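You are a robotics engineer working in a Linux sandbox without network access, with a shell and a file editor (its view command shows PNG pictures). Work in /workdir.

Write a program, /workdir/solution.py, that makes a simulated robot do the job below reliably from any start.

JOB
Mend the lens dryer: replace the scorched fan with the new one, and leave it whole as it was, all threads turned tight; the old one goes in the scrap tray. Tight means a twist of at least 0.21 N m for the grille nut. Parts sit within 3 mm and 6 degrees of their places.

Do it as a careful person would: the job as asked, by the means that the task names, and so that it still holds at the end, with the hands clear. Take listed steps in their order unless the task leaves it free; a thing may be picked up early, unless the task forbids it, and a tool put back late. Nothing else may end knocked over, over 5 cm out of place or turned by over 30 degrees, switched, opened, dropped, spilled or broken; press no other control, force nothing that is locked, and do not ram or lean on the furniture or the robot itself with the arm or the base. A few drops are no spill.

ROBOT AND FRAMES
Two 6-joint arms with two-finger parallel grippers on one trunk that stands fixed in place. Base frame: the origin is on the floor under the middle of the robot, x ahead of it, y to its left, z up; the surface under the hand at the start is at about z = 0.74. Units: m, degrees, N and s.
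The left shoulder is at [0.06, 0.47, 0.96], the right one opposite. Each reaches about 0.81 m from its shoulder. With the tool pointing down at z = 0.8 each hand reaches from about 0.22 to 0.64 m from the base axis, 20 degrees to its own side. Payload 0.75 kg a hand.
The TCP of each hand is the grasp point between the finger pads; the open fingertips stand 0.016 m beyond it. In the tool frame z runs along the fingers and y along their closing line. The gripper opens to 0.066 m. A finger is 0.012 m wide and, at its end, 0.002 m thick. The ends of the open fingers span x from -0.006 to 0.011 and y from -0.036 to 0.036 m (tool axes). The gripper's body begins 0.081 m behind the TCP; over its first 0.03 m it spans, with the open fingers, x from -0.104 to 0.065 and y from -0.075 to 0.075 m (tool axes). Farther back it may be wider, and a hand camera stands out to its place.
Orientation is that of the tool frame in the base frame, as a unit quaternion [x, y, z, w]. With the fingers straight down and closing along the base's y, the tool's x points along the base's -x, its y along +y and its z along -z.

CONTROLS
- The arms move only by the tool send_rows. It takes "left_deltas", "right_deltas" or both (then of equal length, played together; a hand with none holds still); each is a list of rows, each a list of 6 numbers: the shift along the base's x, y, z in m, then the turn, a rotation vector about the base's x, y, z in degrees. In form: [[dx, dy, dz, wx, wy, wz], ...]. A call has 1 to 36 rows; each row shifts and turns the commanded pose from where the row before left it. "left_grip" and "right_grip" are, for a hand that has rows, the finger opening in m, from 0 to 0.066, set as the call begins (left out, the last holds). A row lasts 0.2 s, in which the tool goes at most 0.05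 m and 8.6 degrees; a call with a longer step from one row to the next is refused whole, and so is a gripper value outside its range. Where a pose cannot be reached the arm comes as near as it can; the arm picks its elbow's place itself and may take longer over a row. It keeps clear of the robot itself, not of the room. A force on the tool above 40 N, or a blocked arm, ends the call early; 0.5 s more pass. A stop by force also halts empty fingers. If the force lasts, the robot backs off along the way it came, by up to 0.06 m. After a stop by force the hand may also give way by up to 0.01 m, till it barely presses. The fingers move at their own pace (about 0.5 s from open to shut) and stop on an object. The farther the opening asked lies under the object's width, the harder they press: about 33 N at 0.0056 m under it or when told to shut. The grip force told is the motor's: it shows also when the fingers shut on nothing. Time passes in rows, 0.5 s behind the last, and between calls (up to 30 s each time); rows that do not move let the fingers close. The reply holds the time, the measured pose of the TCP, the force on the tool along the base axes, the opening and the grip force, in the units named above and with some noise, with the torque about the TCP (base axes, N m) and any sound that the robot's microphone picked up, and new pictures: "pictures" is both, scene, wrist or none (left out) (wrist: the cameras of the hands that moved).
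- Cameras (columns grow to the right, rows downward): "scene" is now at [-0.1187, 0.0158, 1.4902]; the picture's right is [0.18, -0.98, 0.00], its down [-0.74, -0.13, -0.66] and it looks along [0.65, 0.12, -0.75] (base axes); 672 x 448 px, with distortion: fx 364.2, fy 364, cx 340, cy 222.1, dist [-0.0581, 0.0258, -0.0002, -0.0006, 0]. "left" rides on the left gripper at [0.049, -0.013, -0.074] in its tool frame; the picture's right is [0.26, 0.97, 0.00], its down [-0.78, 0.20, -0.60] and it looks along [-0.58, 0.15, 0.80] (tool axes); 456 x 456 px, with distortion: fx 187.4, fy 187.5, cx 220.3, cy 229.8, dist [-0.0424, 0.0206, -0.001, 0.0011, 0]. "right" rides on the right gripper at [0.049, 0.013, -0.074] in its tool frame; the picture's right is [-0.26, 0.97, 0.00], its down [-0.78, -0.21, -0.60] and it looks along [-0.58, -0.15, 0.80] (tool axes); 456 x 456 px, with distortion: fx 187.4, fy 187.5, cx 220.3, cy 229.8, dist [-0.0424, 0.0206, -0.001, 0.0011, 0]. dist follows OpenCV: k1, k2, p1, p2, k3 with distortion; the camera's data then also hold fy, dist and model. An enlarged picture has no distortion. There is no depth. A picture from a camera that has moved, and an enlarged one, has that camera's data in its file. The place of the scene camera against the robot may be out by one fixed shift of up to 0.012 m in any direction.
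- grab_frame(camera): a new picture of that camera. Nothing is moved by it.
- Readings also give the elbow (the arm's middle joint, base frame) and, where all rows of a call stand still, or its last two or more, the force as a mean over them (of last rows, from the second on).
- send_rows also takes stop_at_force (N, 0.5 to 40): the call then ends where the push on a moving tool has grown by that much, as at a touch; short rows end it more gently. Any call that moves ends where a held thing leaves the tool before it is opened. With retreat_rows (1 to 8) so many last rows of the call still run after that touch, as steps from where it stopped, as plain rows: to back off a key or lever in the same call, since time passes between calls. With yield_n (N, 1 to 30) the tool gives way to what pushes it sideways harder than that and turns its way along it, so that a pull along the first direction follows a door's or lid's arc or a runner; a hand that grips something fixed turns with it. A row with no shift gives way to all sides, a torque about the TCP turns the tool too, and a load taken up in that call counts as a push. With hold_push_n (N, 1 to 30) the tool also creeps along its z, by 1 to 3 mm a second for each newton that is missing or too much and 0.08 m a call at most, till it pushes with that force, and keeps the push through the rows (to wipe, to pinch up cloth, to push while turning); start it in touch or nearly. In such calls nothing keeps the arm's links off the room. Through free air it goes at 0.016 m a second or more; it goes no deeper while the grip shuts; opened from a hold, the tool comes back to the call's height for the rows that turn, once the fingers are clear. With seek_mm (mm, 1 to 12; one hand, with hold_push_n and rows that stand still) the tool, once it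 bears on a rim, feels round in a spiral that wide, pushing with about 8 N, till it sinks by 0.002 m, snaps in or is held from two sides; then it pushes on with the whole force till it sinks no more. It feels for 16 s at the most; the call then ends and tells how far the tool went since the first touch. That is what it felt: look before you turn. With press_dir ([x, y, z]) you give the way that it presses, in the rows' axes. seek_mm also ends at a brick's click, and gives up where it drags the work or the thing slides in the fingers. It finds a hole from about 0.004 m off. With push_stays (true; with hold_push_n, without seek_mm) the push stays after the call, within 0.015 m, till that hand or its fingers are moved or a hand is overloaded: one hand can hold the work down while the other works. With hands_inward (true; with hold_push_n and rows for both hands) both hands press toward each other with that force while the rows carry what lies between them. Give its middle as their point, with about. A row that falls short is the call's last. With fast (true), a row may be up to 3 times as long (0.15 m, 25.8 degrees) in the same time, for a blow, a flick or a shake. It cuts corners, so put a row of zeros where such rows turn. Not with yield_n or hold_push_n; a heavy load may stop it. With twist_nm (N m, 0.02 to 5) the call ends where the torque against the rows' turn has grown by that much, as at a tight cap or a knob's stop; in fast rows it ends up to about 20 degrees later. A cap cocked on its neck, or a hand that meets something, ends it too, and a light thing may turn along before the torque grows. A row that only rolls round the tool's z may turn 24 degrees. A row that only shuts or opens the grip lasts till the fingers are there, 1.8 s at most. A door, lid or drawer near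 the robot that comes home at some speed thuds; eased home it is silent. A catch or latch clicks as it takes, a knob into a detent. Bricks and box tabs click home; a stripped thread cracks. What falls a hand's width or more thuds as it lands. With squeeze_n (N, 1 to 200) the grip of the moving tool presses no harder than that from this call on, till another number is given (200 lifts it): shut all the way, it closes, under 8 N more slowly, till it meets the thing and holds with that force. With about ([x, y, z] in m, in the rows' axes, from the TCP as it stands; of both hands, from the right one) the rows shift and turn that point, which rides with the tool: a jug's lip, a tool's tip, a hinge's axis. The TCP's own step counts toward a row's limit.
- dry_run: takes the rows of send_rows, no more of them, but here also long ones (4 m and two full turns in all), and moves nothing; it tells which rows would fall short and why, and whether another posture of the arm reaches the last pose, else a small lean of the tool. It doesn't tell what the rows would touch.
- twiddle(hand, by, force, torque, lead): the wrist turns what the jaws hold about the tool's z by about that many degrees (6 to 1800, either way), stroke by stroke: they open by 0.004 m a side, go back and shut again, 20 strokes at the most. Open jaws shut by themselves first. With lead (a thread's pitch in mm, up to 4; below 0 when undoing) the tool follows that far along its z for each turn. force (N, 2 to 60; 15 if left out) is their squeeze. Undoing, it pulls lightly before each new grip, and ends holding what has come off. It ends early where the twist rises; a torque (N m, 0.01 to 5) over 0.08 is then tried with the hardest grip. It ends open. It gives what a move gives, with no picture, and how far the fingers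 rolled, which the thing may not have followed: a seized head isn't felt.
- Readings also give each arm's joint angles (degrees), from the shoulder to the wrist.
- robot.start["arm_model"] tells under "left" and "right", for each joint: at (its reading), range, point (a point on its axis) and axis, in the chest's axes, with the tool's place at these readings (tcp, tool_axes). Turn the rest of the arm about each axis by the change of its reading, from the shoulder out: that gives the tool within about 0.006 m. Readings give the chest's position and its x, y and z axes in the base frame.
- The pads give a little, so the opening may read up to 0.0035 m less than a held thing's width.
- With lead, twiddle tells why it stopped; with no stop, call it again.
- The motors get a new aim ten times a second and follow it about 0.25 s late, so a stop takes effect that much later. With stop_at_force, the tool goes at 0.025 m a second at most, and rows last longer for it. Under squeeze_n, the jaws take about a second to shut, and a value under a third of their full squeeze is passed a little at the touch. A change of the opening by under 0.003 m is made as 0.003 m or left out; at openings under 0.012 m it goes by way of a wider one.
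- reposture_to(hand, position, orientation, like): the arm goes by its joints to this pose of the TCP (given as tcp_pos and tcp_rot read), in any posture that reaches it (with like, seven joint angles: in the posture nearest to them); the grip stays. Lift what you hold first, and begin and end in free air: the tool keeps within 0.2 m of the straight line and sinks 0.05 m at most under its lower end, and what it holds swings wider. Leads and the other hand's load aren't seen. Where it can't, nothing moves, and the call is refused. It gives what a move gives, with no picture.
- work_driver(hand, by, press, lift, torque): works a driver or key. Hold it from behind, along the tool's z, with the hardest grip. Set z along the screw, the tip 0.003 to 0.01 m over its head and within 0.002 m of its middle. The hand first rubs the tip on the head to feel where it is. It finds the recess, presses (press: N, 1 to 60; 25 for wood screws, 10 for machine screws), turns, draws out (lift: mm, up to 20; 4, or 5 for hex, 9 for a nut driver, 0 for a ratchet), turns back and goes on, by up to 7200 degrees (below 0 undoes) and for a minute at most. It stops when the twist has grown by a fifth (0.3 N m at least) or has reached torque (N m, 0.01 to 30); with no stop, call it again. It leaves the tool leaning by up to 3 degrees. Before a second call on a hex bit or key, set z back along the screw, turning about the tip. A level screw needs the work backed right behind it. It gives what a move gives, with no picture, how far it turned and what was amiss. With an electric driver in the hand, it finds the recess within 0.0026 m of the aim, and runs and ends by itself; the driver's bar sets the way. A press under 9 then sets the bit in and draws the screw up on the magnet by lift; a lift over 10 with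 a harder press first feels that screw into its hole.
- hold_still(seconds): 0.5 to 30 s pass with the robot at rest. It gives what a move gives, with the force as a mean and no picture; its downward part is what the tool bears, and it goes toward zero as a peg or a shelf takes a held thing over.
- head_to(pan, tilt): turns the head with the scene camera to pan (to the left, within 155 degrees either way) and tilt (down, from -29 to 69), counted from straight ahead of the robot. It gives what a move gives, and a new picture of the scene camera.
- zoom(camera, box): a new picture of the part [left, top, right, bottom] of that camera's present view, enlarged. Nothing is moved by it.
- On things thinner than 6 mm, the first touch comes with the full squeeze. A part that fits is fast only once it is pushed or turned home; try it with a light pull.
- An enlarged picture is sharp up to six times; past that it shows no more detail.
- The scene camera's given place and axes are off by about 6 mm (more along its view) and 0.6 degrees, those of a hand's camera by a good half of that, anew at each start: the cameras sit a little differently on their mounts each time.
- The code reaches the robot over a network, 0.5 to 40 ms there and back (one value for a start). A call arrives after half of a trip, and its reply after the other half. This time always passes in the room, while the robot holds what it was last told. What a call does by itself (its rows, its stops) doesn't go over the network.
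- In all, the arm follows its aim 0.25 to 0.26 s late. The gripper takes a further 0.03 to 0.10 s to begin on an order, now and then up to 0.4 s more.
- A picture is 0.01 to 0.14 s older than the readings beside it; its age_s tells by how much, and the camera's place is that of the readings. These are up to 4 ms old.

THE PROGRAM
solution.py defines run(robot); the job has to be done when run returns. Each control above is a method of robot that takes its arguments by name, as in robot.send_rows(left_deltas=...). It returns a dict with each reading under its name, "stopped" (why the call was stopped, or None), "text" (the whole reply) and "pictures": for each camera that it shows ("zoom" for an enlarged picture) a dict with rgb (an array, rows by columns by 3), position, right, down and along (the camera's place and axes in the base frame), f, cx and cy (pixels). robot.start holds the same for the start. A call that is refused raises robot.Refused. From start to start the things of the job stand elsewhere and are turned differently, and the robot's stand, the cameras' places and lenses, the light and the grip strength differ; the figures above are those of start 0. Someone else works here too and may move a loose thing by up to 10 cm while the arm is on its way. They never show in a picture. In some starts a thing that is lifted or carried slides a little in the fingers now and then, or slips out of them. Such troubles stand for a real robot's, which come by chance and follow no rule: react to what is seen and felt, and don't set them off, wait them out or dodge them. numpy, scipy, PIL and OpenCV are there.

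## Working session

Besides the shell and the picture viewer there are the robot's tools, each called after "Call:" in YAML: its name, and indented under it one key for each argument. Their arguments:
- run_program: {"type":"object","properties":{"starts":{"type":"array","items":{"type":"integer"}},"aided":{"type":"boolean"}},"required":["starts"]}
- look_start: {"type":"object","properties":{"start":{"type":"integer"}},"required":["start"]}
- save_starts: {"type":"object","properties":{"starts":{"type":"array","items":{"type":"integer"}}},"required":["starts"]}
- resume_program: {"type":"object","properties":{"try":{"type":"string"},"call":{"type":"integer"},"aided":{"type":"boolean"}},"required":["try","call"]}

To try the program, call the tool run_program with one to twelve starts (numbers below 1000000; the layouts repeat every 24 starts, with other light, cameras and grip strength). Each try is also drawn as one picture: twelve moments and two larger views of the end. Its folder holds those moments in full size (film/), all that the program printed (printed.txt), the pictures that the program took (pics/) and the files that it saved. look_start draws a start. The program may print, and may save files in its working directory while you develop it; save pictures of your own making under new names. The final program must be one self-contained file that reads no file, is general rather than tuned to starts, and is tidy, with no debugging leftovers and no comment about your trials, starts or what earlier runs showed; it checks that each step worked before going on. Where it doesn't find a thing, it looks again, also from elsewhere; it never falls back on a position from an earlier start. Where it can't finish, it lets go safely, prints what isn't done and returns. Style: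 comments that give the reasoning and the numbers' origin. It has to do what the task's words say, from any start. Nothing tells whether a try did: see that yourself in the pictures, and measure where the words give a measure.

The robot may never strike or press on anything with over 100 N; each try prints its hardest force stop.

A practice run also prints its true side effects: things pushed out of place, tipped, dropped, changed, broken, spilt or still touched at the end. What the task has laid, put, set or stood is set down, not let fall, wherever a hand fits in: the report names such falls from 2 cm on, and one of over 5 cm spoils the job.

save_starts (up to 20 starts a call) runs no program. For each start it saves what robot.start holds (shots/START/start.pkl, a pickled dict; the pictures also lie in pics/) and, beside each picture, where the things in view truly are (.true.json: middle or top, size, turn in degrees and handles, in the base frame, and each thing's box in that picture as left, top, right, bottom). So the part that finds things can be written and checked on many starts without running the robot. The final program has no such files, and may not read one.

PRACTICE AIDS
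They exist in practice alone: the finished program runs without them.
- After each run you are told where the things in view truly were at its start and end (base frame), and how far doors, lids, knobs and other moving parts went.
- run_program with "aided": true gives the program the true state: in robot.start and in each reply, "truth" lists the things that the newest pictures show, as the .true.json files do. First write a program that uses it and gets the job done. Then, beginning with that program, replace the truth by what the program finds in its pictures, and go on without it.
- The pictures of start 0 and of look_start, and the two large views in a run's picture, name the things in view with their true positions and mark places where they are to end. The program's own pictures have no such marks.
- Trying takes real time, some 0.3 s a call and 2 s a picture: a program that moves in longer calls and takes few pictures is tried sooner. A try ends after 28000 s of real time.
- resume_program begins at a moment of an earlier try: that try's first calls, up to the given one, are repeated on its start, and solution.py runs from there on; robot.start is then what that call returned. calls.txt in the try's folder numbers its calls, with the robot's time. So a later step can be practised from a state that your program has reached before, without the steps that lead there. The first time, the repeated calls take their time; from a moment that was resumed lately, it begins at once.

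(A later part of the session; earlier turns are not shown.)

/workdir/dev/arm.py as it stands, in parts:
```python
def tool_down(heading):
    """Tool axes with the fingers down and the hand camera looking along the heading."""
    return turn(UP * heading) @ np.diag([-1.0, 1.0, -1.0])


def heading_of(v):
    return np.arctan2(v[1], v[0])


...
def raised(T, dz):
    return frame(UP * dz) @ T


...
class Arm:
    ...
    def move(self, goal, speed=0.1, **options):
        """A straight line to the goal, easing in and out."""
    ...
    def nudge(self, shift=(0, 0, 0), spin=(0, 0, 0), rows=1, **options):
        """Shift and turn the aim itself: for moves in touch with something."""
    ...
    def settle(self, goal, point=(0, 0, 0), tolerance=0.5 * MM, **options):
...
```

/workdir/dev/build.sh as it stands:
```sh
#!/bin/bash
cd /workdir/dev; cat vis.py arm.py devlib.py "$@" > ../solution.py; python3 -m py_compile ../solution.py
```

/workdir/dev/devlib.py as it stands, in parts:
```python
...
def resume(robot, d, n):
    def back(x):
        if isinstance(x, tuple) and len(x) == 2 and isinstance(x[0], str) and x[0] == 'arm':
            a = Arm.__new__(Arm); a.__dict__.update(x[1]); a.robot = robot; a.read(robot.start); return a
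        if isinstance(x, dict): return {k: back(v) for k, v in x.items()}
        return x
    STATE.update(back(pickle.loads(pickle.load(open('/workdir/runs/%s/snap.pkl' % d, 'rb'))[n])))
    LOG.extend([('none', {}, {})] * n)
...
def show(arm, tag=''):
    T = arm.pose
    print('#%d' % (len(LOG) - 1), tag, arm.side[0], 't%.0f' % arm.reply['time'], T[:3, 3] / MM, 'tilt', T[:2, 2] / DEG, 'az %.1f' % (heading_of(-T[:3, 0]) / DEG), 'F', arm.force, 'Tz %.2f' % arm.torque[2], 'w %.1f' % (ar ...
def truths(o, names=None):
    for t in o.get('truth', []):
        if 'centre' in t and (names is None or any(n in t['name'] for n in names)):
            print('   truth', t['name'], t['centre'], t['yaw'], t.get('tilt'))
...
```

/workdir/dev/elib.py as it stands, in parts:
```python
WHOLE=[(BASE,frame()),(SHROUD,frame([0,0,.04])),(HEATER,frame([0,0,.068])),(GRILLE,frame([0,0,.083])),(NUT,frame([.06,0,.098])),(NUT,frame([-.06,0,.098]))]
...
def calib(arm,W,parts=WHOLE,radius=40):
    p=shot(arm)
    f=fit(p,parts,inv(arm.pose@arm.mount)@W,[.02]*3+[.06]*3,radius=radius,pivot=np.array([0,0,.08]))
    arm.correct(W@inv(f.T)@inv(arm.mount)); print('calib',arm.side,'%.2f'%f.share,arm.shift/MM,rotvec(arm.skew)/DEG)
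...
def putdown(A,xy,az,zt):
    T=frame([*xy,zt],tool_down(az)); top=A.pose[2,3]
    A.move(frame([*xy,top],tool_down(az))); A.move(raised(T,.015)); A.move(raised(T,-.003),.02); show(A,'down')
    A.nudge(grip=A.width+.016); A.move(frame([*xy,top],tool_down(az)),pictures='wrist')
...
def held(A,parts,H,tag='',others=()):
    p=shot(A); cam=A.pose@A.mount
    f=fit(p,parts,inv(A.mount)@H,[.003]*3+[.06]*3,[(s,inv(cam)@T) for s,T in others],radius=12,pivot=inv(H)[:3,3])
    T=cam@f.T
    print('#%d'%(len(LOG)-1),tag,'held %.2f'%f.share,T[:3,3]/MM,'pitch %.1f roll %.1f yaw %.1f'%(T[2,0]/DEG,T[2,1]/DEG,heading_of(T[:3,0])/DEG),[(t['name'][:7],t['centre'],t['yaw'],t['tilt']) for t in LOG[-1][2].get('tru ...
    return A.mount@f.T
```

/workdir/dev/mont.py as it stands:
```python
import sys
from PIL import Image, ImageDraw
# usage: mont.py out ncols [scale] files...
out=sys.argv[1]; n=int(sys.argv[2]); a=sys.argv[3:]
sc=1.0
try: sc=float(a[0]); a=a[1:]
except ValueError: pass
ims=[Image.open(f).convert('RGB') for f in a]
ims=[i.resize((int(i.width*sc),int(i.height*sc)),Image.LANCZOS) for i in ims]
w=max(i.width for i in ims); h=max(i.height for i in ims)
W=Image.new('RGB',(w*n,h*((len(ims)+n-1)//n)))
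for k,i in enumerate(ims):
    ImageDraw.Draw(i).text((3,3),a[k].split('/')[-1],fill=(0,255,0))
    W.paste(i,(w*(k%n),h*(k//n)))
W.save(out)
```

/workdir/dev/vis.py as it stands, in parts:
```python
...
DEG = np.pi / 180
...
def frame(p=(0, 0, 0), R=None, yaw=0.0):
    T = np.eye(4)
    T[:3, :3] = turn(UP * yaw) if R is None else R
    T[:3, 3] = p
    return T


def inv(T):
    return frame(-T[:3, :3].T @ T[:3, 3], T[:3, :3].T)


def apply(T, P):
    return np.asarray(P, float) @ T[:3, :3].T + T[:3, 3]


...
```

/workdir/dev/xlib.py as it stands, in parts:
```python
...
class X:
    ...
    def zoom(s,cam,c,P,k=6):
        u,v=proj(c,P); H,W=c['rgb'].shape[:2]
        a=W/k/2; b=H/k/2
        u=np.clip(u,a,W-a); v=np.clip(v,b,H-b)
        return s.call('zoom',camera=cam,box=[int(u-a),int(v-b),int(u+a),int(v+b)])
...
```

Call:
resume_program:
  try: "014_start5"
  call: 164
  aided: true

```text
start 5: the program ran to its end; ended at 305 s after 37 calls; force stops 2, the hardest at 41 N; side effects: ld shroud is still touched; picture: runs/015_start5/film.png
truly, at the start (base frame, m): dryer base middle [0.34, 0.012, 0.795], turned -79.0 degrees; new fan middle [0.401, -0.159, 0.752], turned 111.0 degrees; fan shroud middle [0.34, 0.012, 0.794], turned -79.0 degrees; heater plate middle [0.34, 0.012, 0.815], turned -79.0 degrees; top grille middle [0.34, 0.012, 0.83], turned -79.0 degrees; grille nut middle [0.328, 0.071, 0.845], turned -79.0 degrees; grille nut middle [0.352, -0.047, 0.845], turned -79.0 degrees; scrap top [0.497, 0.39, 0.744], turned -90.0 degrees; leaflet middle [0.65, 0.039, 0.873], turned -99.0 degrees; scrap tray middle [0.497, 0.39, 0.752], turned -90.0 degrees
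truly, at the end (base frame, m): dryer base middle [0.332, 0.028, 0.814], turned -80.0 degrees; new fan middle [0.401, -0.159, 0.752], turned 111.0 degrees; fan shroud middle [0.332, 0.026, 0.819], turned -80.0 degrees; heater plate middle [0.333, 0.02, 0.84], turned -80.0 degrees; top grille middle [0.334, 0.015, 0.854], turned -80.0 degrees; grille nut middle [0.301, 0.201, 0.747], turned 113.0 degrees; grille nut middle [0.301, -0.169, 0.747], turned 164.0 degrees; scrap top [0.497, 0.39, 0.744], turned -90.0 degrees; leaflet middle [0.65, 0.039, 0.873], turned -99.0 degrees; yellow show sunglasses left temple middle [0.37, -0.621, 0.767], turned to -0.0 degrees (shut 88.0, open 0.0); scrap tray middle [0.497, 0.39, 0.752], turned -90.0 degrees; show sunglasses middle [0.297, -0.69, 0.762], turned -90.0 degrees; season sign middle [0.492, -0.69, 0.767], turned -90.0 degrees; small mirror middle [0.542, -0.69, 0.784], turned -90.0 degrees
truly, parts that move: yellow show sunglasses left temple turns from 88 (shut) to 0 (open) degrees: -0 at the start, -0 to -0 on the way, -0 at the end; yellow show sunglasses right temple turns from 88 (shut) to 0 (open) degrees: 0 at the start, 0 to 0 on the way, 0 at the end
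```

```bash
cd /workdir; cat runs/015*/out.txt | cut -c1-230 | head -70; python3 dev/mont.py dev/m.png 2 runs/015*/pics/*zoom.png
```

```text
#166 shut l t247 [328.4  66.3 843.9] tilt [ 0.0 -0.1] az -80.8 F [-0.7  0.2  3.4] Tz 0.06 w 22.9 lead [-0.1  1.2  0.8 -0.0 -0.7  0.1]
#167  l t248 [328.5  67.3 846.0] tilt [-0.1  0.3] az -80.9 F [ 0.3 -1.4 -6.4] Tz 0.04 w 22.9 lead [-0.1 -0.6  0.4  0.2 -0.8  0.2]
#168  held 0.89 [337.5  12.8 825.6] pitch -0.8 roll -0.5 yaw -81.4 [('fan shr', [0.339, 0.011, 0.794], -79.0, 0), ('heater ', [0.339, 0.011, 0.815], -79.0, 0), ('top gri', [0.339, 0.011, 0.832], -79.0, 0)]
#169  l t249 [328.6  66.7 856.2] tilt [0.0 0.1] az -80.8 F [ 4.2 -4.2 -3.7] Tz -0.06 w 22.9 lead [-0.0 -0.4  0.4  0.5 -1.0  0.1]
#170  held 0.92 [337.7  12.0 836.1] pitch -0.6 roll -0.3 yaw -81.3 [('fan shr', [0.339, 0.011, 0.794], -79.0, 0), ('heater ', [0.339, 0.011, 0.815], -79.0, 0), ('top gri', [0.339, 0.011, 0.843], -79.0, 0)]
#171  l t251 [328.5  67.2 870.3] tilt [ 0.0 -0.0] az -80.7 F [ 2.4 -3.1 -5.6] Tz 0.03 w 22.9 lead [-0.0 -0.6 -0.1  0.4 -0.3  0.0]
#172  held 0.98 [337.6  12.4 850.1] pitch -0.4 roll -0.1 yaw -80.8 [('fan shr', [0.339, 0.011, 0.794], -79.0, 0), ('heater ', [0.339, 0.011, 0.815], -79.0, 0), ('top gri', [0.339, 0.012, 0.857], -79.0, 0)]
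#175  held 0.95 [337.3  11.4 854.6] pitch -0.0 roll -0.1 yaw -80.7 [('fan shr', [0.339, 0.011, 0.794], -79.0, 0), ('heater ', [0.339, 0.011, 0.815], -79.0, 0), ('top gri', [0.338, 0.01, 0.862], -79.0, 0)]
#176  l t268 [328.0  66.5 862.4] tilt [ 0.2 -0.2] az -80.8 F [ 2.1 -0.8  3.1] Tz -0.01 w 22.9 lead [ 0.0  1.1  0.9  0.2 -0.7 -0.1]
#177  held 0.94 [337.1  11.5 842.1] pitch -0.1 roll 0.2 yaw -81.0 [('fan shr', [0.339, 0.011, 0.794], -79.0, 0), ('heater ', [0.339, 0.011, 0.815], -79.0, 0), ('top gri', [0.339, 0.011, 0.849], -79.0, 0)]
#178  l t270 [327.9  66.8 852.7] tilt [ 0.1 -0.2] az -80.7 F [ 1.8 -1.8  1.9] Tz 0.01 w 22.9 lead [-0.2  1.1  0.8  0.4 -0.7 -0.1]
#179  held 0.88 [336.8  11.0 831.9] pitch 0.1 roll 0.4 yaw -80.7 [('fan shr', [0.339, 0.011, 0.794], -79.0, 0), ('heater ', [0.339, 0.011, 0.815], -79.0, 0), ('top gri', [0.339, 0.011, 0.84], -79.0, 0)]
#180  l t271 [328.2  66.4 843.9] tilt [ 0.0 -0.1] az -80.8 F [ 0.2 -0.7  7.7] Tz 0.06 w 22.9 lead [-0.2  1.1  1.1  0.3 -1.0 -0.1]
#181  held 0.94 [337.0  11.2 823.4] pitch -0.1 roll 0.3 yaw -80.9 [('fan shr', [0.339, 0.011, 0.794], -79.0, 0), ('heater ', [0.339, 0.011, 0.815], -79.0, 0), ('top gri', [0.339, 0.011, 0.831], -79.0, 0)]
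#183 going down l t273 [326.9  71.4 832.2] tilt [-0.1 -0.0] az -80.8 F [ 1.1 -1.6  2.0] Tz 0.12 w 41.8 lead [-0.3  1.1  0.7 -0.1 -0.8 -0.2]
#184 going down l t274 [327.3  70.9 820.9] tilt [-0.2  0.2] az -80.9 F [-1.0  0.9  2.1] Tz 0.06 w 41.8 lead [-0.3  0.8  0.9 -0.0 -1.0 -0.2]
#185 going down l t276 [327.3  71.1 811.7] tilt [-0.1 -0.1] az -81.0 F [ 0.3 -0.7  2.2] Tz 0.06 w 41.8 lead [-0.3  1.1  0.8 -0.1 -0.7 -0.0]
#188 shut l t279 [328.4  71.1 810.8] tilt [ 0.2 -0.2] az -81.0 F [ 0.2 -1.2  3.5] Tz 0.02 w 23.0 lead [-0.3  1.0  0.7  0.2 -0.7  0.0]
#189  l t280 [327.7  71.6 812.5] tilt [-0.2  0.1] az -81.0 F [ 2.4 -4.0 -6.9] Tz 0.03 w 23.0 lead [-0.2 -0.9  0.4  0.1 -0.9  0.1]
#190  held 0.80 [336.4  13.3 741.6] pitch -1.1 roll -0.0 yaw -81.5 [('fan shr', [0.339, 0.011, 0.795], -80.0, 1), ('heater ', [0.339, 0.011, 0.816], -80.0, 1), ('top gri', [0.339, 0.011, 0.831], -79.0, 1)]
#191  l t282 [327.0  71.8 818.3] tilt [-0.2  0.2] az -80.9 F [  5.1  -9.3 -15.4] Tz -0.08 w 23.0 lead [-0.2 -1.9 -0.1 -0.1  0.3 -0.0]
#192  held 0.75 [335.8  16.5 744.5] pitch -3.2 roll -0.1 yaw -81.0 [('fan shr', [0.339, 0.012, 0.798], -79.0, 3), ('heater ', [0.339, 0.012, 0.82], -79.0, 3), ('top gri', [0.339, 0.012, 0.835], -79.0, 3)]
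#193  l t284 [324.5  76.6 840.1] tilt [-0.9  1.7] az -81.0 F [  2.2  -4.2 -19.0] Tz 0.04 w 23.0 lead [-0.3 -2.7 -0.1  0.1 -0.7 -0.2]
#194  held 0.74 [330.7  33.1 757.8] pitch -12.8 roll -0.5 yaw -81.2 [('fan shr', [0.335, 0.019, 0.81], -79.0, 13), ('heater ', [0.336, 0.015, 0.831], -79.0, 13), ('top gri', [0.336, 0.013, 0.846], -79.0, 13)]
#195  l t287 [324.1  75.7 853.1] tilt [-1.1  1.9] az -80.9 F [  7.2 -13.3 -22.5] Tz 0.00 w 23.0 lead [-0.4 -4.3 -0.3  0.3 -0.8 -0.4]
#196  held 0.68 [328.4  39.8 766.3] pitch -18.7 roll -0.8 yaw -81.1 [('fan shr', [0.334, 0.02, 0.817], -79.0, 19), ('heater ', [0.335, 0.014, 0.837], -79.0, 19), ('top gri', [0.336, 0.01, 0.852], -79.0, 19)]
  #197 send_rows: stopped in row 10 (left hand): the force on the tool passed its limit at 40 N (the readings are from after the stop); the commanded pose is now the measured one
#197  l t289 [323.6  78.0 859.3] tilt [-1.9  3.2] az -81.5 F [-1.7  3.9 -4.4] Tz -0.06 w 23.2 lead [ 0.0 -0.0  0.0 -0.0  0.0  0.0]
#198  held 0.65 [326.1  46.6 770.3] pitch -21.8 roll -1.1 yaw -81.8 [('fan shr', [0.332, 0.024, 0.82], -80.0, 22), ('heater ', [0.334, 0.017, 0.84], -80.0, 22), ('top gri', [0.335, 0.012, 0.854], -80.0, 22)]
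#201  held 0.64 [326.3  46.9 768.6] pitch -19.8 roll -1.1 yaw -81.7 [('fan shr', [0.332, 0.026, 0.819], -80.0, 20), ('heater ', [0.333, 0.02, 0.84], -80.0, 20), ('top gri', [0.334, 0.015, 0.854], -80.0, 20)]
```

View /workdir/dev/m.png

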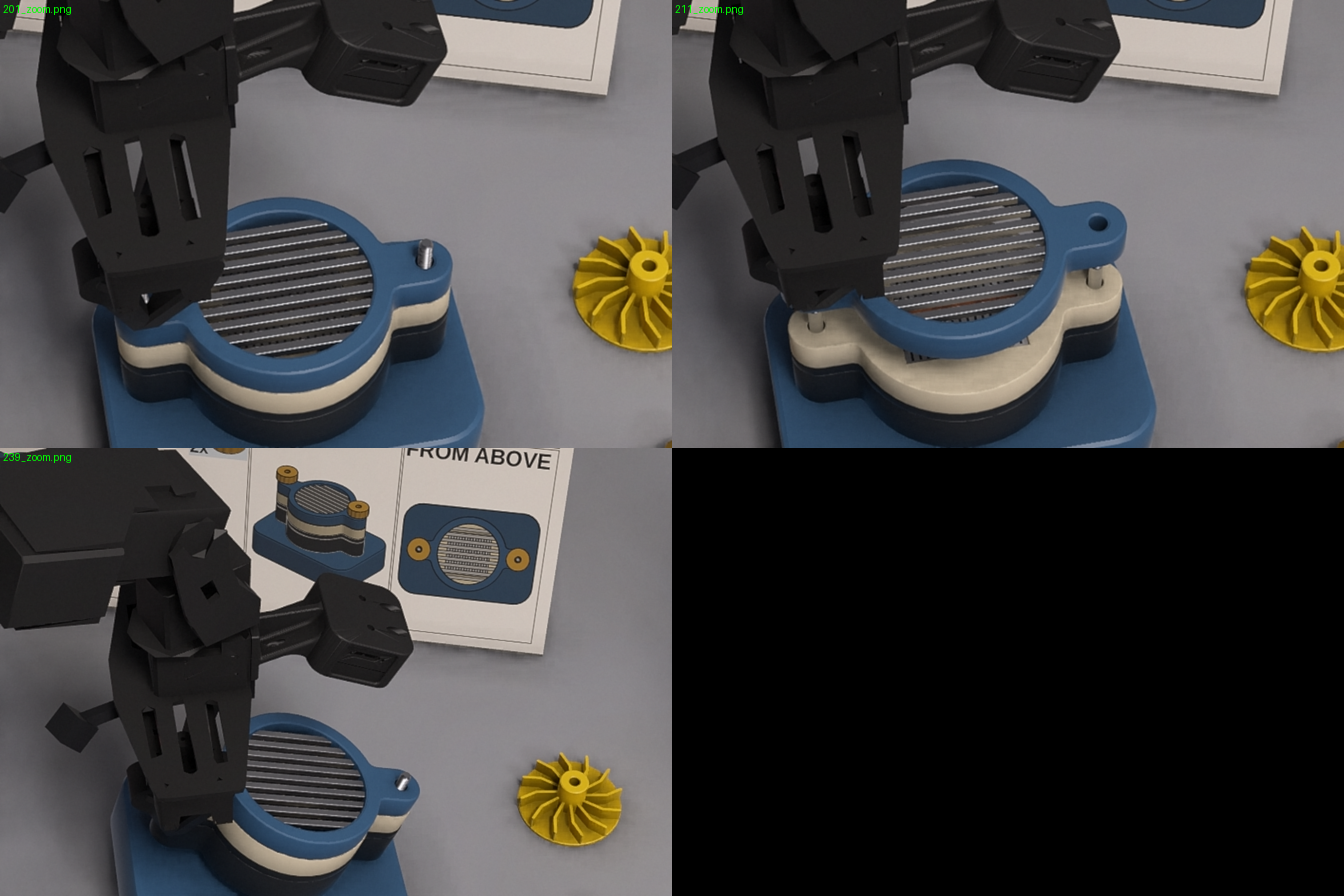

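```bash
cd /workdir/dev; sed -i "s/,\[(t\['name'\]\[:7\],t\['centre'\],t\['yaw'\],t\['tilt'\]) for t in LOG\[-1\]\[2\].get('truth',\[\]) if t\['name'\] in ('top grille','fan shroud','heater plate')\])/,[(t['name'][:7],t['centre'],t['yaw'],t['tilt']) for t in LOG[-1][2].get('truth',[]) if t['name'] in (tag,'dryer base')])/" elib.py; cat > e10.py <<'EOF'
def note(*a): pass
def main(robot):
    resume(robot,'015_start5',172); L,R,W=STATE['L'],STATE['R'],STATE['W']
    L.move(raised(L.pose,.02))
    putdown(L,(.30,.42),-80*DEG,.74+.0205)
    for k,name,zt,xy,az in ((2,'heater plate',.0195,(.43,.28),-80),(1,'fan shroud',.028,(.33,.53),0)):
        G=frame(apply(W,[-.054,0,WHOLE[k][1][2,3]+zt]),tool_down(heading_of(W[:3,0])))
        L.move(raised(G,.89-G[2,3]),.15,grip=.04); L.move(raised(G,.872-G[2,3])); calib(L,W,WHOLE[:k+1]); L.settle(raised(G,.872-G[2,3]),tolerance=.001)
        robot.zoom(camera='left',box=[114,100,342,328])
        L.move(G,.03); calib(L,W,WHOLE[:k+1]); L.settle(G,tolerance=.0007); L.nudge(grip=0); show(L,'shut')
        H=inv(L.pose)@W@WHOLE[k][1]; others=[(s,W@T) for s,T in WHOLE[:k]]; P0=L.pose
        for dz in (.008,.016,.03,.045,.06)+((.075,.09) if k==1 else ()):
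            L.move(raised(P0,dz),.02); show(L); H=held(L,[(WHOLE[k][0],frame())],H,name,others=others); assert L.force[2]>-14
        putdown(L,xy,az*DEG,.74+zt+.001)
    G=frame(apply(W,[0,0,.13]),tool_down(-60*DEG))
    L.move(raised(G,.02),.15,grip=.04); L.move(G,pictures='wrist'); truths(L.reply)
    robot.zoom(camera='left',box=[150,90,302,242])
    L.move(frame([.3,.3,1.05],tool_down(0)))
    robot.zoom(camera='scene',box=[290,170,402,245])
    robot.grab_frame(camera='scene')
EOF
./build.sh elib.py e10.py
```

```text
(no output)
```

Call:
resume_program:
  try: "015_start5"
  call: 172
  aided: true

```text
start 5: the program ran to its end; ended at 333 s after 65 calls; force stops 0; side effects: none; picture: runs/016_start5/film.png
truly, at the start (base frame, m): dryer base middle [0.34, 0.012, 0.795], turned -79.0 degrees; new fan middle [0.401, -0.159, 0.752], turned 111.0 degrees; fan shroud middle [0.34, 0.012, 0.794], turned -79.0 degrees; heater plate middle [0.34, 0.012, 0.815], turned -79.0 degrees; top grille middle [0.34, 0.012, 0.83], turned -79.0 degrees; grille nut middle [0.328, 0.071, 0.845], turned -79.0 degrees; grille nut middle [0.352, -0.047, 0.845], turned -79.0 degrees; scrap top [0.497, 0.39, 0.744], turned -90.0 degrees; leaflet middle [0.65, 0.039, 0.873], turned -99.0 degrees; scrap tray middle [0.497, 0.39, 0.752], turned -90.0 degrees
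truly, at the end (base frame, m): dryer base middle [0.339, 0.011, 0.795], turned -79.0 degrees; new fan middle [0.401, -0.159, 0.752], turned 111.0 degrees; fan shroud middle [0.378, 0.522, 0.754], turned 3.0 degrees; heater plate middle [0.434, 0.227, 0.747], turned -78.0 degrees; top grille middle [0.306, 0.36, 0.747], turned -77.0 degrees; grille nut middle [0.301, 0.201, 0.747], turned 113.0 degrees; grille nut middle [0.301, -0.169, 0.747], turned 164.0 degrees; scorched fan middle [0.34, 0.011, 0.794], turned -80.0 degrees; scrap top [0.497, 0.39, 0.744], turned -90.0 degrees; leaflet middle [0.65, 0.039, 0.873], turned -99.0 degrees; yellow show sunglasses left temple middle [0.37, -0.621, 0.767], turned to -0.0 degrees (shut 88.0, open 0.0); show sunglasses middle [0.297, -0.69, 0.762], turned -90.0 degrees; scrap tray middle [0.497, 0.39, 0.752], turned -90.0 degrees; season sign middle [0.492, -0.69, 0.767], turned -90.0 degrees; small mirror middle [0.542, -0.69, 0.784], turned -90.0 degrees
truly, parts that move: yellow show sunglasses left temple turns from 88 (shut) to 0 (open) degrees: -0 at the start, -0 to -0 on the way, -0 at the end
```

```bash
cd /workdir; cat runs/016*/out.txt | cut -c1-200 | head -70; python3 dev/mont.py dev/m.png 3 $(ls runs/016*/pics/*zoom.png | tail -4) $(ls runs/016*/pics/*scene.png | tail -1)
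```

```text
#176 down l t260 [296.9 421.2 761.2] tilt [-0.4  0.2] az -79.8 F [-5.9  1.7 23.8] Tz -0.07 w 22.9 lead [-0.3  2.0 -0.2  0.4 -1.9 -0.0]
calib left 0.70 [3.6 9.3 1.8] [1.0 3.5 0.9]
calib left 0.65 [ 4.3 10.1  1.5] [0.9 3.6 1.4]
#191 shut l t275 [329.7  64.7 825.1] tilt [-0.1 -1.0] az -80.8 F [-0.2  1.7  2.6] Tz -0.07 w 23.0 lead [-0.1  0.9  0.5  0.2 -1.0  0.3]
#192  l t277 [329.4  65.4 827.6] tilt [-0.3 -0.8] az -80.8 F [ 1.6 -3.0 -7.0] Tz 0.03 w 23.0 lead [-0.0 -0.8  0.3  0.3 -0.5  0.1]
#193 heater plate held 0.76 [338.4  12.7 810.2] pitch -0.2 roll -0.3 yaw -80.6 [('dryer b', [0.339, 0.011, 0.795], -79.0, 0), ('heater ', [0.339, 0.011, 0.818], -79.0, 0)]
#194  l t278 [329.2  65.3 836.9] tilt [-0.2 -0.9] az -80.8 F [ 2.2 -2.6 -5.9] Tz -0.01 w 23.0 lead [ 0.0 -0.9  0.2  0.2 -0.3  0.1]
#195 heater plate held 0.87 [338.2  12.6 819.6] pitch -0.1 roll -0.2 yaw -80.6 [('dryer b', [0.339, 0.011, 0.795], -79.0, 0), ('heater ', [0.339, 0.011, 0.827], -79.0, 0)]
#196  l t280 [329.4  65.6 850.5] tilt [-0.3 -0.7] az -81.0 F [ 3.1 -2.7 -7.8] Tz 0.10 w 23.0 lead [ 0.1 -1.0  0.2  0.2 -0.2 -0.0]
#197 heater plate held 0.93 [338.2  12.8 833.1] pitch -0.2 roll -0.1 yaw -80.9 [('dryer b', [0.339, 0.011, 0.795], -79.0, 0), ('heater ', [0.339, 0.011, 0.841], -79.0, 0)]
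#198  l t282 [329.5  65.7 866.8] tilt [-0.4 -0.6] az -80.8 F [ 2.9 -1.9 -6.5] Tz 0.18 w 23.0 lead [ 0.2 -1.1  0.4  0.3 -0.4  0.1]
#199 heater plate held 0.93 [338.4  13.1 849.2] pitch -0.4 roll -0.3 yaw -80.7 [('dryer b', [0.339, 0.011, 0.795], -79.0, 0), ('heater ', [0.339, 0.011, 0.857], -79.0, 1)]
#200  l t284 [328.5  66.5 883.7] tilt [-0.7 -0.3] az -81.0 F [ 2.2 -1.7 -5.4] Tz 0.01 w 23.0 lead [ 0.3 -1.1  0.7  0.1 -1.3  0.4]
#201 heater plate held 0.91 [337.2  14.0 865.8] pitch -0.9 roll -0.5 yaw -80.8 [('dryer b', [0.339, 0.011, 0.795], -79.0, 0), ('heater ', [0.337, 0.012, 0.874], -80.0, 1)]
#204 down l t290 [425.4 283.4 758.0] tilt [-0.7  0.5] az -79.9 F [-6.0  3.0  4.3] Tz -0.05 w 23.0 lead [-0.6  1.2 -0.3  0.7 -0.8 -0.4]
calib left 0.36 [0.9 8.8 2.2] [1.2 2.1 1.5]
calib left 0.41 [ 4.1 10.3  1.5] [0.6 3.4 1.4]
#216 shut l t304 [329.9  65.1 805.7] tilt [-0.3  0.0] az -81.2 F [ 4.1 -4.4 -0.7] Tz -0.08 w 23.0 lead [ 0.2 -0.3  1.0 -0.1 -0.9  0.7]
#217  l t305 [329.4  65.8 807.8] tilt [-0.4  0.5] az -81.1 F [ 1.1 -0.8 -6.3] Tz 0.04 w 23.0 lead [ 0.0 -1.0  0.4  0.2 -0.8  0.2]
#218 fan shroud held 0.28 [337.9  10.9 781.8] pitch -0.9 roll -0.0 yaw -80.7 [('dryer b', [0.339, 0.011, 0.795], -79.0, 0), ('fan shr', [0.339, 0.011, 0.796], -80.0, 1)]
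#219  l t307 [330.1  65.0 821.2] tilt [-0.5  0.4] az -81.1 F [ 0.9 -2.8 -6.4] Tz 0.09 w 23.0 lead [-0.2 -1.1  0.7  0.2 -1.6 -0.0]
#220 fan shroud held 0.32 [338.7   9.5 795.4] pitch -1.1 roll -0.6 yaw -80.9 [('dryer b', [0.339, 0.011, 0.795], -79.0, 0), ('fan shr', [0.339, 0.01, 0.809], -80.0, 0)]
#221  l t308 [330.3  64.9 833.1] tilt [-0.3 -0.0] az -81.0 F [ 2.8 -4.2 -5.0] Tz 0.04 w 23.0 lead [-0.1 -1.1  0.5  0.2 -1.0 -0.1]
#222 fan shroud held 0.55 [339.1  11.1 808.0] pitch -0.1 roll -0.1 yaw -81.1 [('dryer b', [0.339, 0.011, 0.795], -79.0, 0), ('fan shr', [0.339, 0.01, 0.822], -80.0, 0)]
#223  l t310 [330.5  65.1 848.4] tilt [-0.2  0.1] az -81.0 F [-0.6  1.3 -5.8] Tz -0.02 w 23.0 lead [-0.1 -1.1  0.1  0.4 -0.9 -0.3]
#224 fan shroud held 0.57 [339.5  10.3 822.7] pitch -0.1 roll 0.1 yaw -81.0 [('dryer b', [0.339, 0.011, 0.795], -79.0, 0), ('fan shr', [0.339, 0.01, 0.837], -80.0, 0)]
#225  l t312 [330.6  65.2 864.5] tilt [-0.4  0.1] az -81.2 F [-1.0  1.6 -5.1] Tz 0.11 w 23.0 lead [ 0.0 -1.1  0.3  0.3 -1.2 -0.0]
#226 fan shroud held 0.66 [338.9  11.3 839.1] pitch -0.3 roll -0.1 yaw -80.9 [('dryer b', [0.339, 0.011, 0.795], -79.0, 0), ('fan shr', [0.339, 0.01, 0.853], -80.0, 0)]
#227  l t313 [330.8  63.9 880.4] tilt [-0.3 -0.1] az -81.1 F [ 0.0 -0.1 -4.8] Tz 0.05 w 23.0 lead [ 0.1 -1.0  0.4  0.2 -1.0  0.0]
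#228 fan shroud held 0.69 [339.4  10.0 855.2] pitch 0.2 roll -0.2 yaw -81.1 [('dryer b', [0.339, 0.011, 0.795], -79.0, 0), ('fan shr', [0.339, 0.009, 0.869], -80.0, 0)]
#229  l t315 [330.4  64.1 895.7] tilt [-0.2 -0.2] az -81.1 F [ 0.4  0.6 -4.9] Tz 0.04 w 23.0 lead [ 0.1 -0.9  0.3  0.2 -0.9 -0.2]
#230 fan shroud held 0.55 [338.9   9.9 870.5] pitch 0.2 roll 0.1 yaw -80.9 [('dryer b', [0.339, 0.011, 0.795], -79.0, 0), ('fan shr', [0.338, 0.009, 0.884], -80.0, 0)]
#233 down l t324 [329.2 530.1 767.0] tilt [0.1 0.2] az 0.1 F [-2.9  0.9 11.6] Tz 0.05 w 22.9 lead [-0.2  1.3  0.3  0.9 -1.1 -1.0]
   truth dryer base [0.339, 0.011, 0.795] -79.0 0
   truth new fan [0.401, -0.159, 0.752] 111.0 0
   truth fan shroud [0.378, 0.522, 0.754] 3.0 0
   truth heater plate [0.434, 0.227, 0.747] -78.0 0
   truth top grille [0.306, 0.36, 0.747] -77.0 0
   truth grille nut [0.301, 0.201, 0.747] 113.0 0
   truth grille nut [0.301, -0.169, 0.747] 164.0 0
   truth scorched fan [0.34, 0.011, 0.794] -80.0 0
   truth leaflet [0.65, 0.039, 0.873] -99.0 0
Traceback (most recent call last):
  File "solution.py", line 634, in run
    try: main(r)
         ~~~~^^^
  File "solution.py", line 694, in main
    L.move(raised(G,.02),.15,grip=.04); L.move(G,pictures='wrist'); truths(L.reply)
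                                                                    ~~~~~~^^^^^^^^^
  File "solution.py", line 631, in truths
    print('   truth', t['name'], t['centre'], t['yaw'], t.get('tilt'))
                                              ~^^^^^^^
KeyError: 'yaw'
ls: cannot access 'runs/016*/pics/*scene.png': No such file or directory
```

View /workdir/dev/m.png

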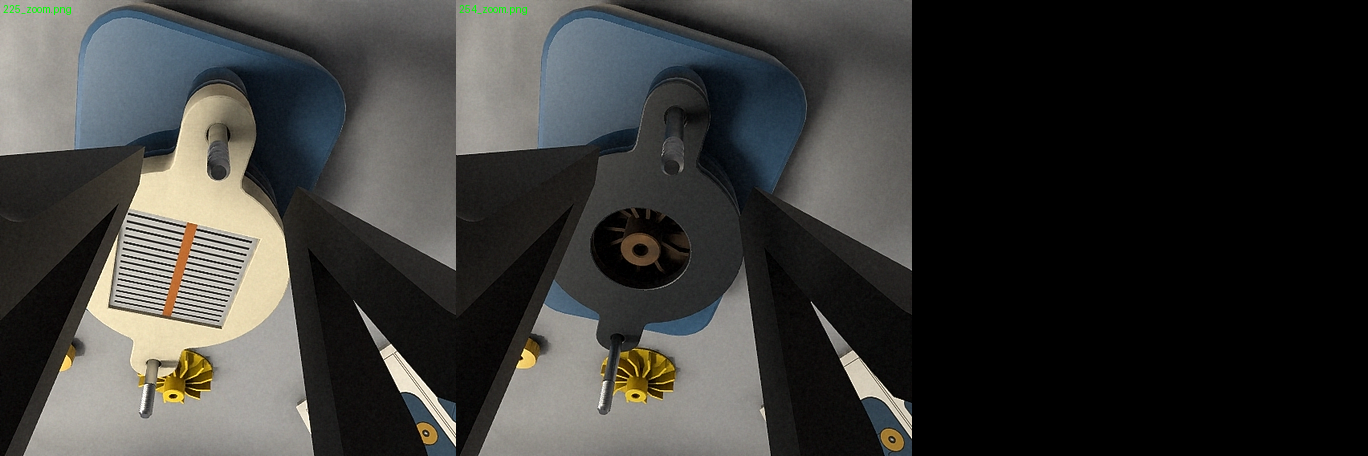

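```bash
cd /workdir/dev; sed -i "s/t\['yaw'\], t.get('tilt'))/t.get('yaw'), t.get('tilt'), t.get('foot_top_z'))/" devlib.py; cat > e11.py <<'EOF'
def note(*a): pass
def main(robot):
    resume(robot,'016_start5',237); L,R,W=STATE['L'],STATE['R'],STATE['W']
    robot.zoom(camera='left',box=[150,90,302,242])
    G=frame(apply(W,[0,0,.0665+.009]),tool_down(-60*DEG))
    L.move(raised(G,.025),grip=.036); calib(L,W,WHOLE[:1]); robot.zoom(camera='left',box=[140,100,292,252])
    L.move(G,.03); L.settle(G,tolerance=.001); L.nudge(grip=0,pictures='wrist'); show(L,'shut'); P0=L.pose
    for dz in (.008,.016,.03,.085):
        L.move(raised(P0,dz),.03,pictures='wrist'); show(L); truths(L.reply,['scor','base']); assert L.force[2]>-16
    robot.zoom(camera='left',box=[140,100,292,252])
    putdown(L,(.497,.39),-10*DEG,.744+.025+.009+.002); truths(L.reply,['scor'])
    G=frame(apply(W,[0,0,.10]),tool_down(-60*DEG))
    L.move(raised(G,.05),.15); L.move(G,pictures='wrist'); robot.zoom(camera='left',box=[140,100,292,252])
    L.move(raised(G,.06),.15)
    L.move(frame([.22,.6,1.05],tool_down(0)),.2)
    robot.zoom(camera='scene',box=[290,185,402,260])
    robot.grab_frame(camera='scene')
    robot.zoom(camera='scene',box=[100,110,436,334])
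    G=frame([.401,-.159,.74+.025+.009],tool_down(45*DEG))
    R.move(raised(G,.12),.15,grip=.04); R.move(raised(G,.04),pictures='wrist'); R.move(raised(G,.02),pictures='wrist');  robot.zoom(camera='right',box=[140,100,292,252])
EOF
./build.sh elib.py e11.py; tail -2 ../runs/016*/calls.txt
```

```text
236 331.8 s send_rows
237 332.9 s send_rows
```

Call:
resume_program:
  try: "016_start5"
  call: 237
  aided: true

```text
start 5: the program ran to its end; ended at 370 s after 28 calls; force stops 0; side effects: none; picture: runs/017_start5/film.png
truly, at the start (base frame, m): dryer base middle [0.34, 0.012, 0.795], turned -79.0 degrees; new fan middle [0.401, -0.159, 0.752], turned 111.0 degrees; fan shroud middle [0.34, 0.012, 0.794], turned -79.0 degrees; heater plate middle [0.34, 0.012, 0.815], turned -79.0 degrees; top grille middle [0.34, 0.012, 0.83], turned -79.0 degrees; grille nut middle [0.328, 0.071, 0.845], turned -79.0 degrees; grille nut middle [0.352, -0.047, 0.845], turned -79.0 degrees; scrap top [0.497, 0.39, 0.744], turned -90.0 degrees; leaflet middle [0.65, 0.039, 0.873], turned -99.0 degrees; scrap tray middle [0.497, 0.39, 0.752], turned -90.0 degrees
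truly, at the end (base frame, m): dryer base middle [0.339, 0.011, 0.795], turned -79.0 degrees; new fan middle [0.401, -0.159, 0.752], turned 111.0 degrees; fan shroud middle [0.378, 0.522, 0.754], turned 3.0 degrees; heater plate middle [0.434, 0.227, 0.747], turned -78.0 degrees; top grille middle [0.306, 0.36, 0.747], turned -77.0 degrees; grille nut middle [0.301, 0.201, 0.747], turned 113.0 degrees; grille nut middle [0.301, -0.169, 0.747], turned 164.0 degrees; scorched fan middle [0.495, 0.383, 0.756], turned -29.0 degrees; scrap top [0.497, 0.39, 0.744], turned -90.0 degrees; leaflet middle [0.65, 0.039, 0.873], turned -99.0 degrees; scrap tray middle [0.497, 0.39, 0.752], turned -90.0 degrees
truly, parts that move: yellow show sunglasses left temple turns from 88 (shut) to 0 (open) degrees: -0 at the start, -0 to -0 on the way, -0 at the end
```

```bash
cd /workdir; cat runs/017*/out.txt | cut -c1-200 | head -70; python3 dev/mont.py dev/m.png 3 $(ls runs/017*/pics/*zoom.png | tail -6)
```

```text
calib left 0.49 [3.7 9.9 1.4] [0.6 3.5 0.8]
#243 shut l t337 [337.6  12.1 814.2] tilt [0.0 0.3] az -59.7 F [ 3.4 -6.9  7.3] Tz -0.06 w 15.7 lead [-0.1  0.8  1.2  0.1 -0.9  0.3]
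#244  l t338 [337.6  12.6 818.1] tilt [-0.3  0.7] az -59.6 F [ 0.3  1.0 -4.3] Tz 0.01 w 15.7 lead [-0.0 -0.8  0.8  0.1 -1.1  0.1]
   truth dryer base [0.339, 0.011, 0.795] -79.0 0 [0.74, 0.851]
   truth scorched fan [0.339, 0.011, 0.798] -79.0 0 [0.786, 0.811]
#245  l t339 [337.6  12.5 826.7] tilt [-0.2  0.5] az -59.7 F [ 2.6 -4.8 -3.3] Tz 0.09 w 15.7 lead [ 0.1 -1.0  0.7 -0.0 -0.8  0.1]
   truth dryer base [0.339, 0.011, 0.795] -79.0 0 [0.74, 0.851]
   truth scorched fan [0.339, 0.011, 0.807] -79.0 0 [0.794, 0.82]
#246  l t340 [337.6  12.3 841.7] tilt [-0.2  0.6] az -59.8 F [ 0.4 -0.7 -3.7] Tz 0.08 w 15.7 lead [ 0.2 -1.2  0.8 -0.0 -1.2  0.2]
   truth dryer base [0.339, 0.011, 0.795] -79.0 0 [0.74, 0.851]
   truth scorched fan [0.339, 0.011, 0.822] -80.0 0 [0.809, 0.835]
#247  l t343 [337.9   7.8 902.4] tilt [ 0.1 -0.5] az -59.7 F [ 5.0 -8.5 -1.8] Tz 0.07 w 15.7 lead [ 0.2 -1.1  1.4 -0.1 -1.0  0.2]
   truth dryer base [0.339, 0.011, 0.795] -79.0 0 [0.74, 0.851]
   truth scorched fan [0.339, 0.006, 0.882] -80.0 1 [0.869, 0.896]
#251 down l t352 [496.9 390.5 779.3] tilt [ 0.3 -0.1] az -10.0 F [ 0.3 -0.5  2.6] Tz 0.06 w 15.7 lead [-0.2  1.1  0.4 -0.1 -0.6  0.5]
   truth scorched fan [0.495, 0.383, 0.756] -29.0 0 [0.744, 0.769]
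```

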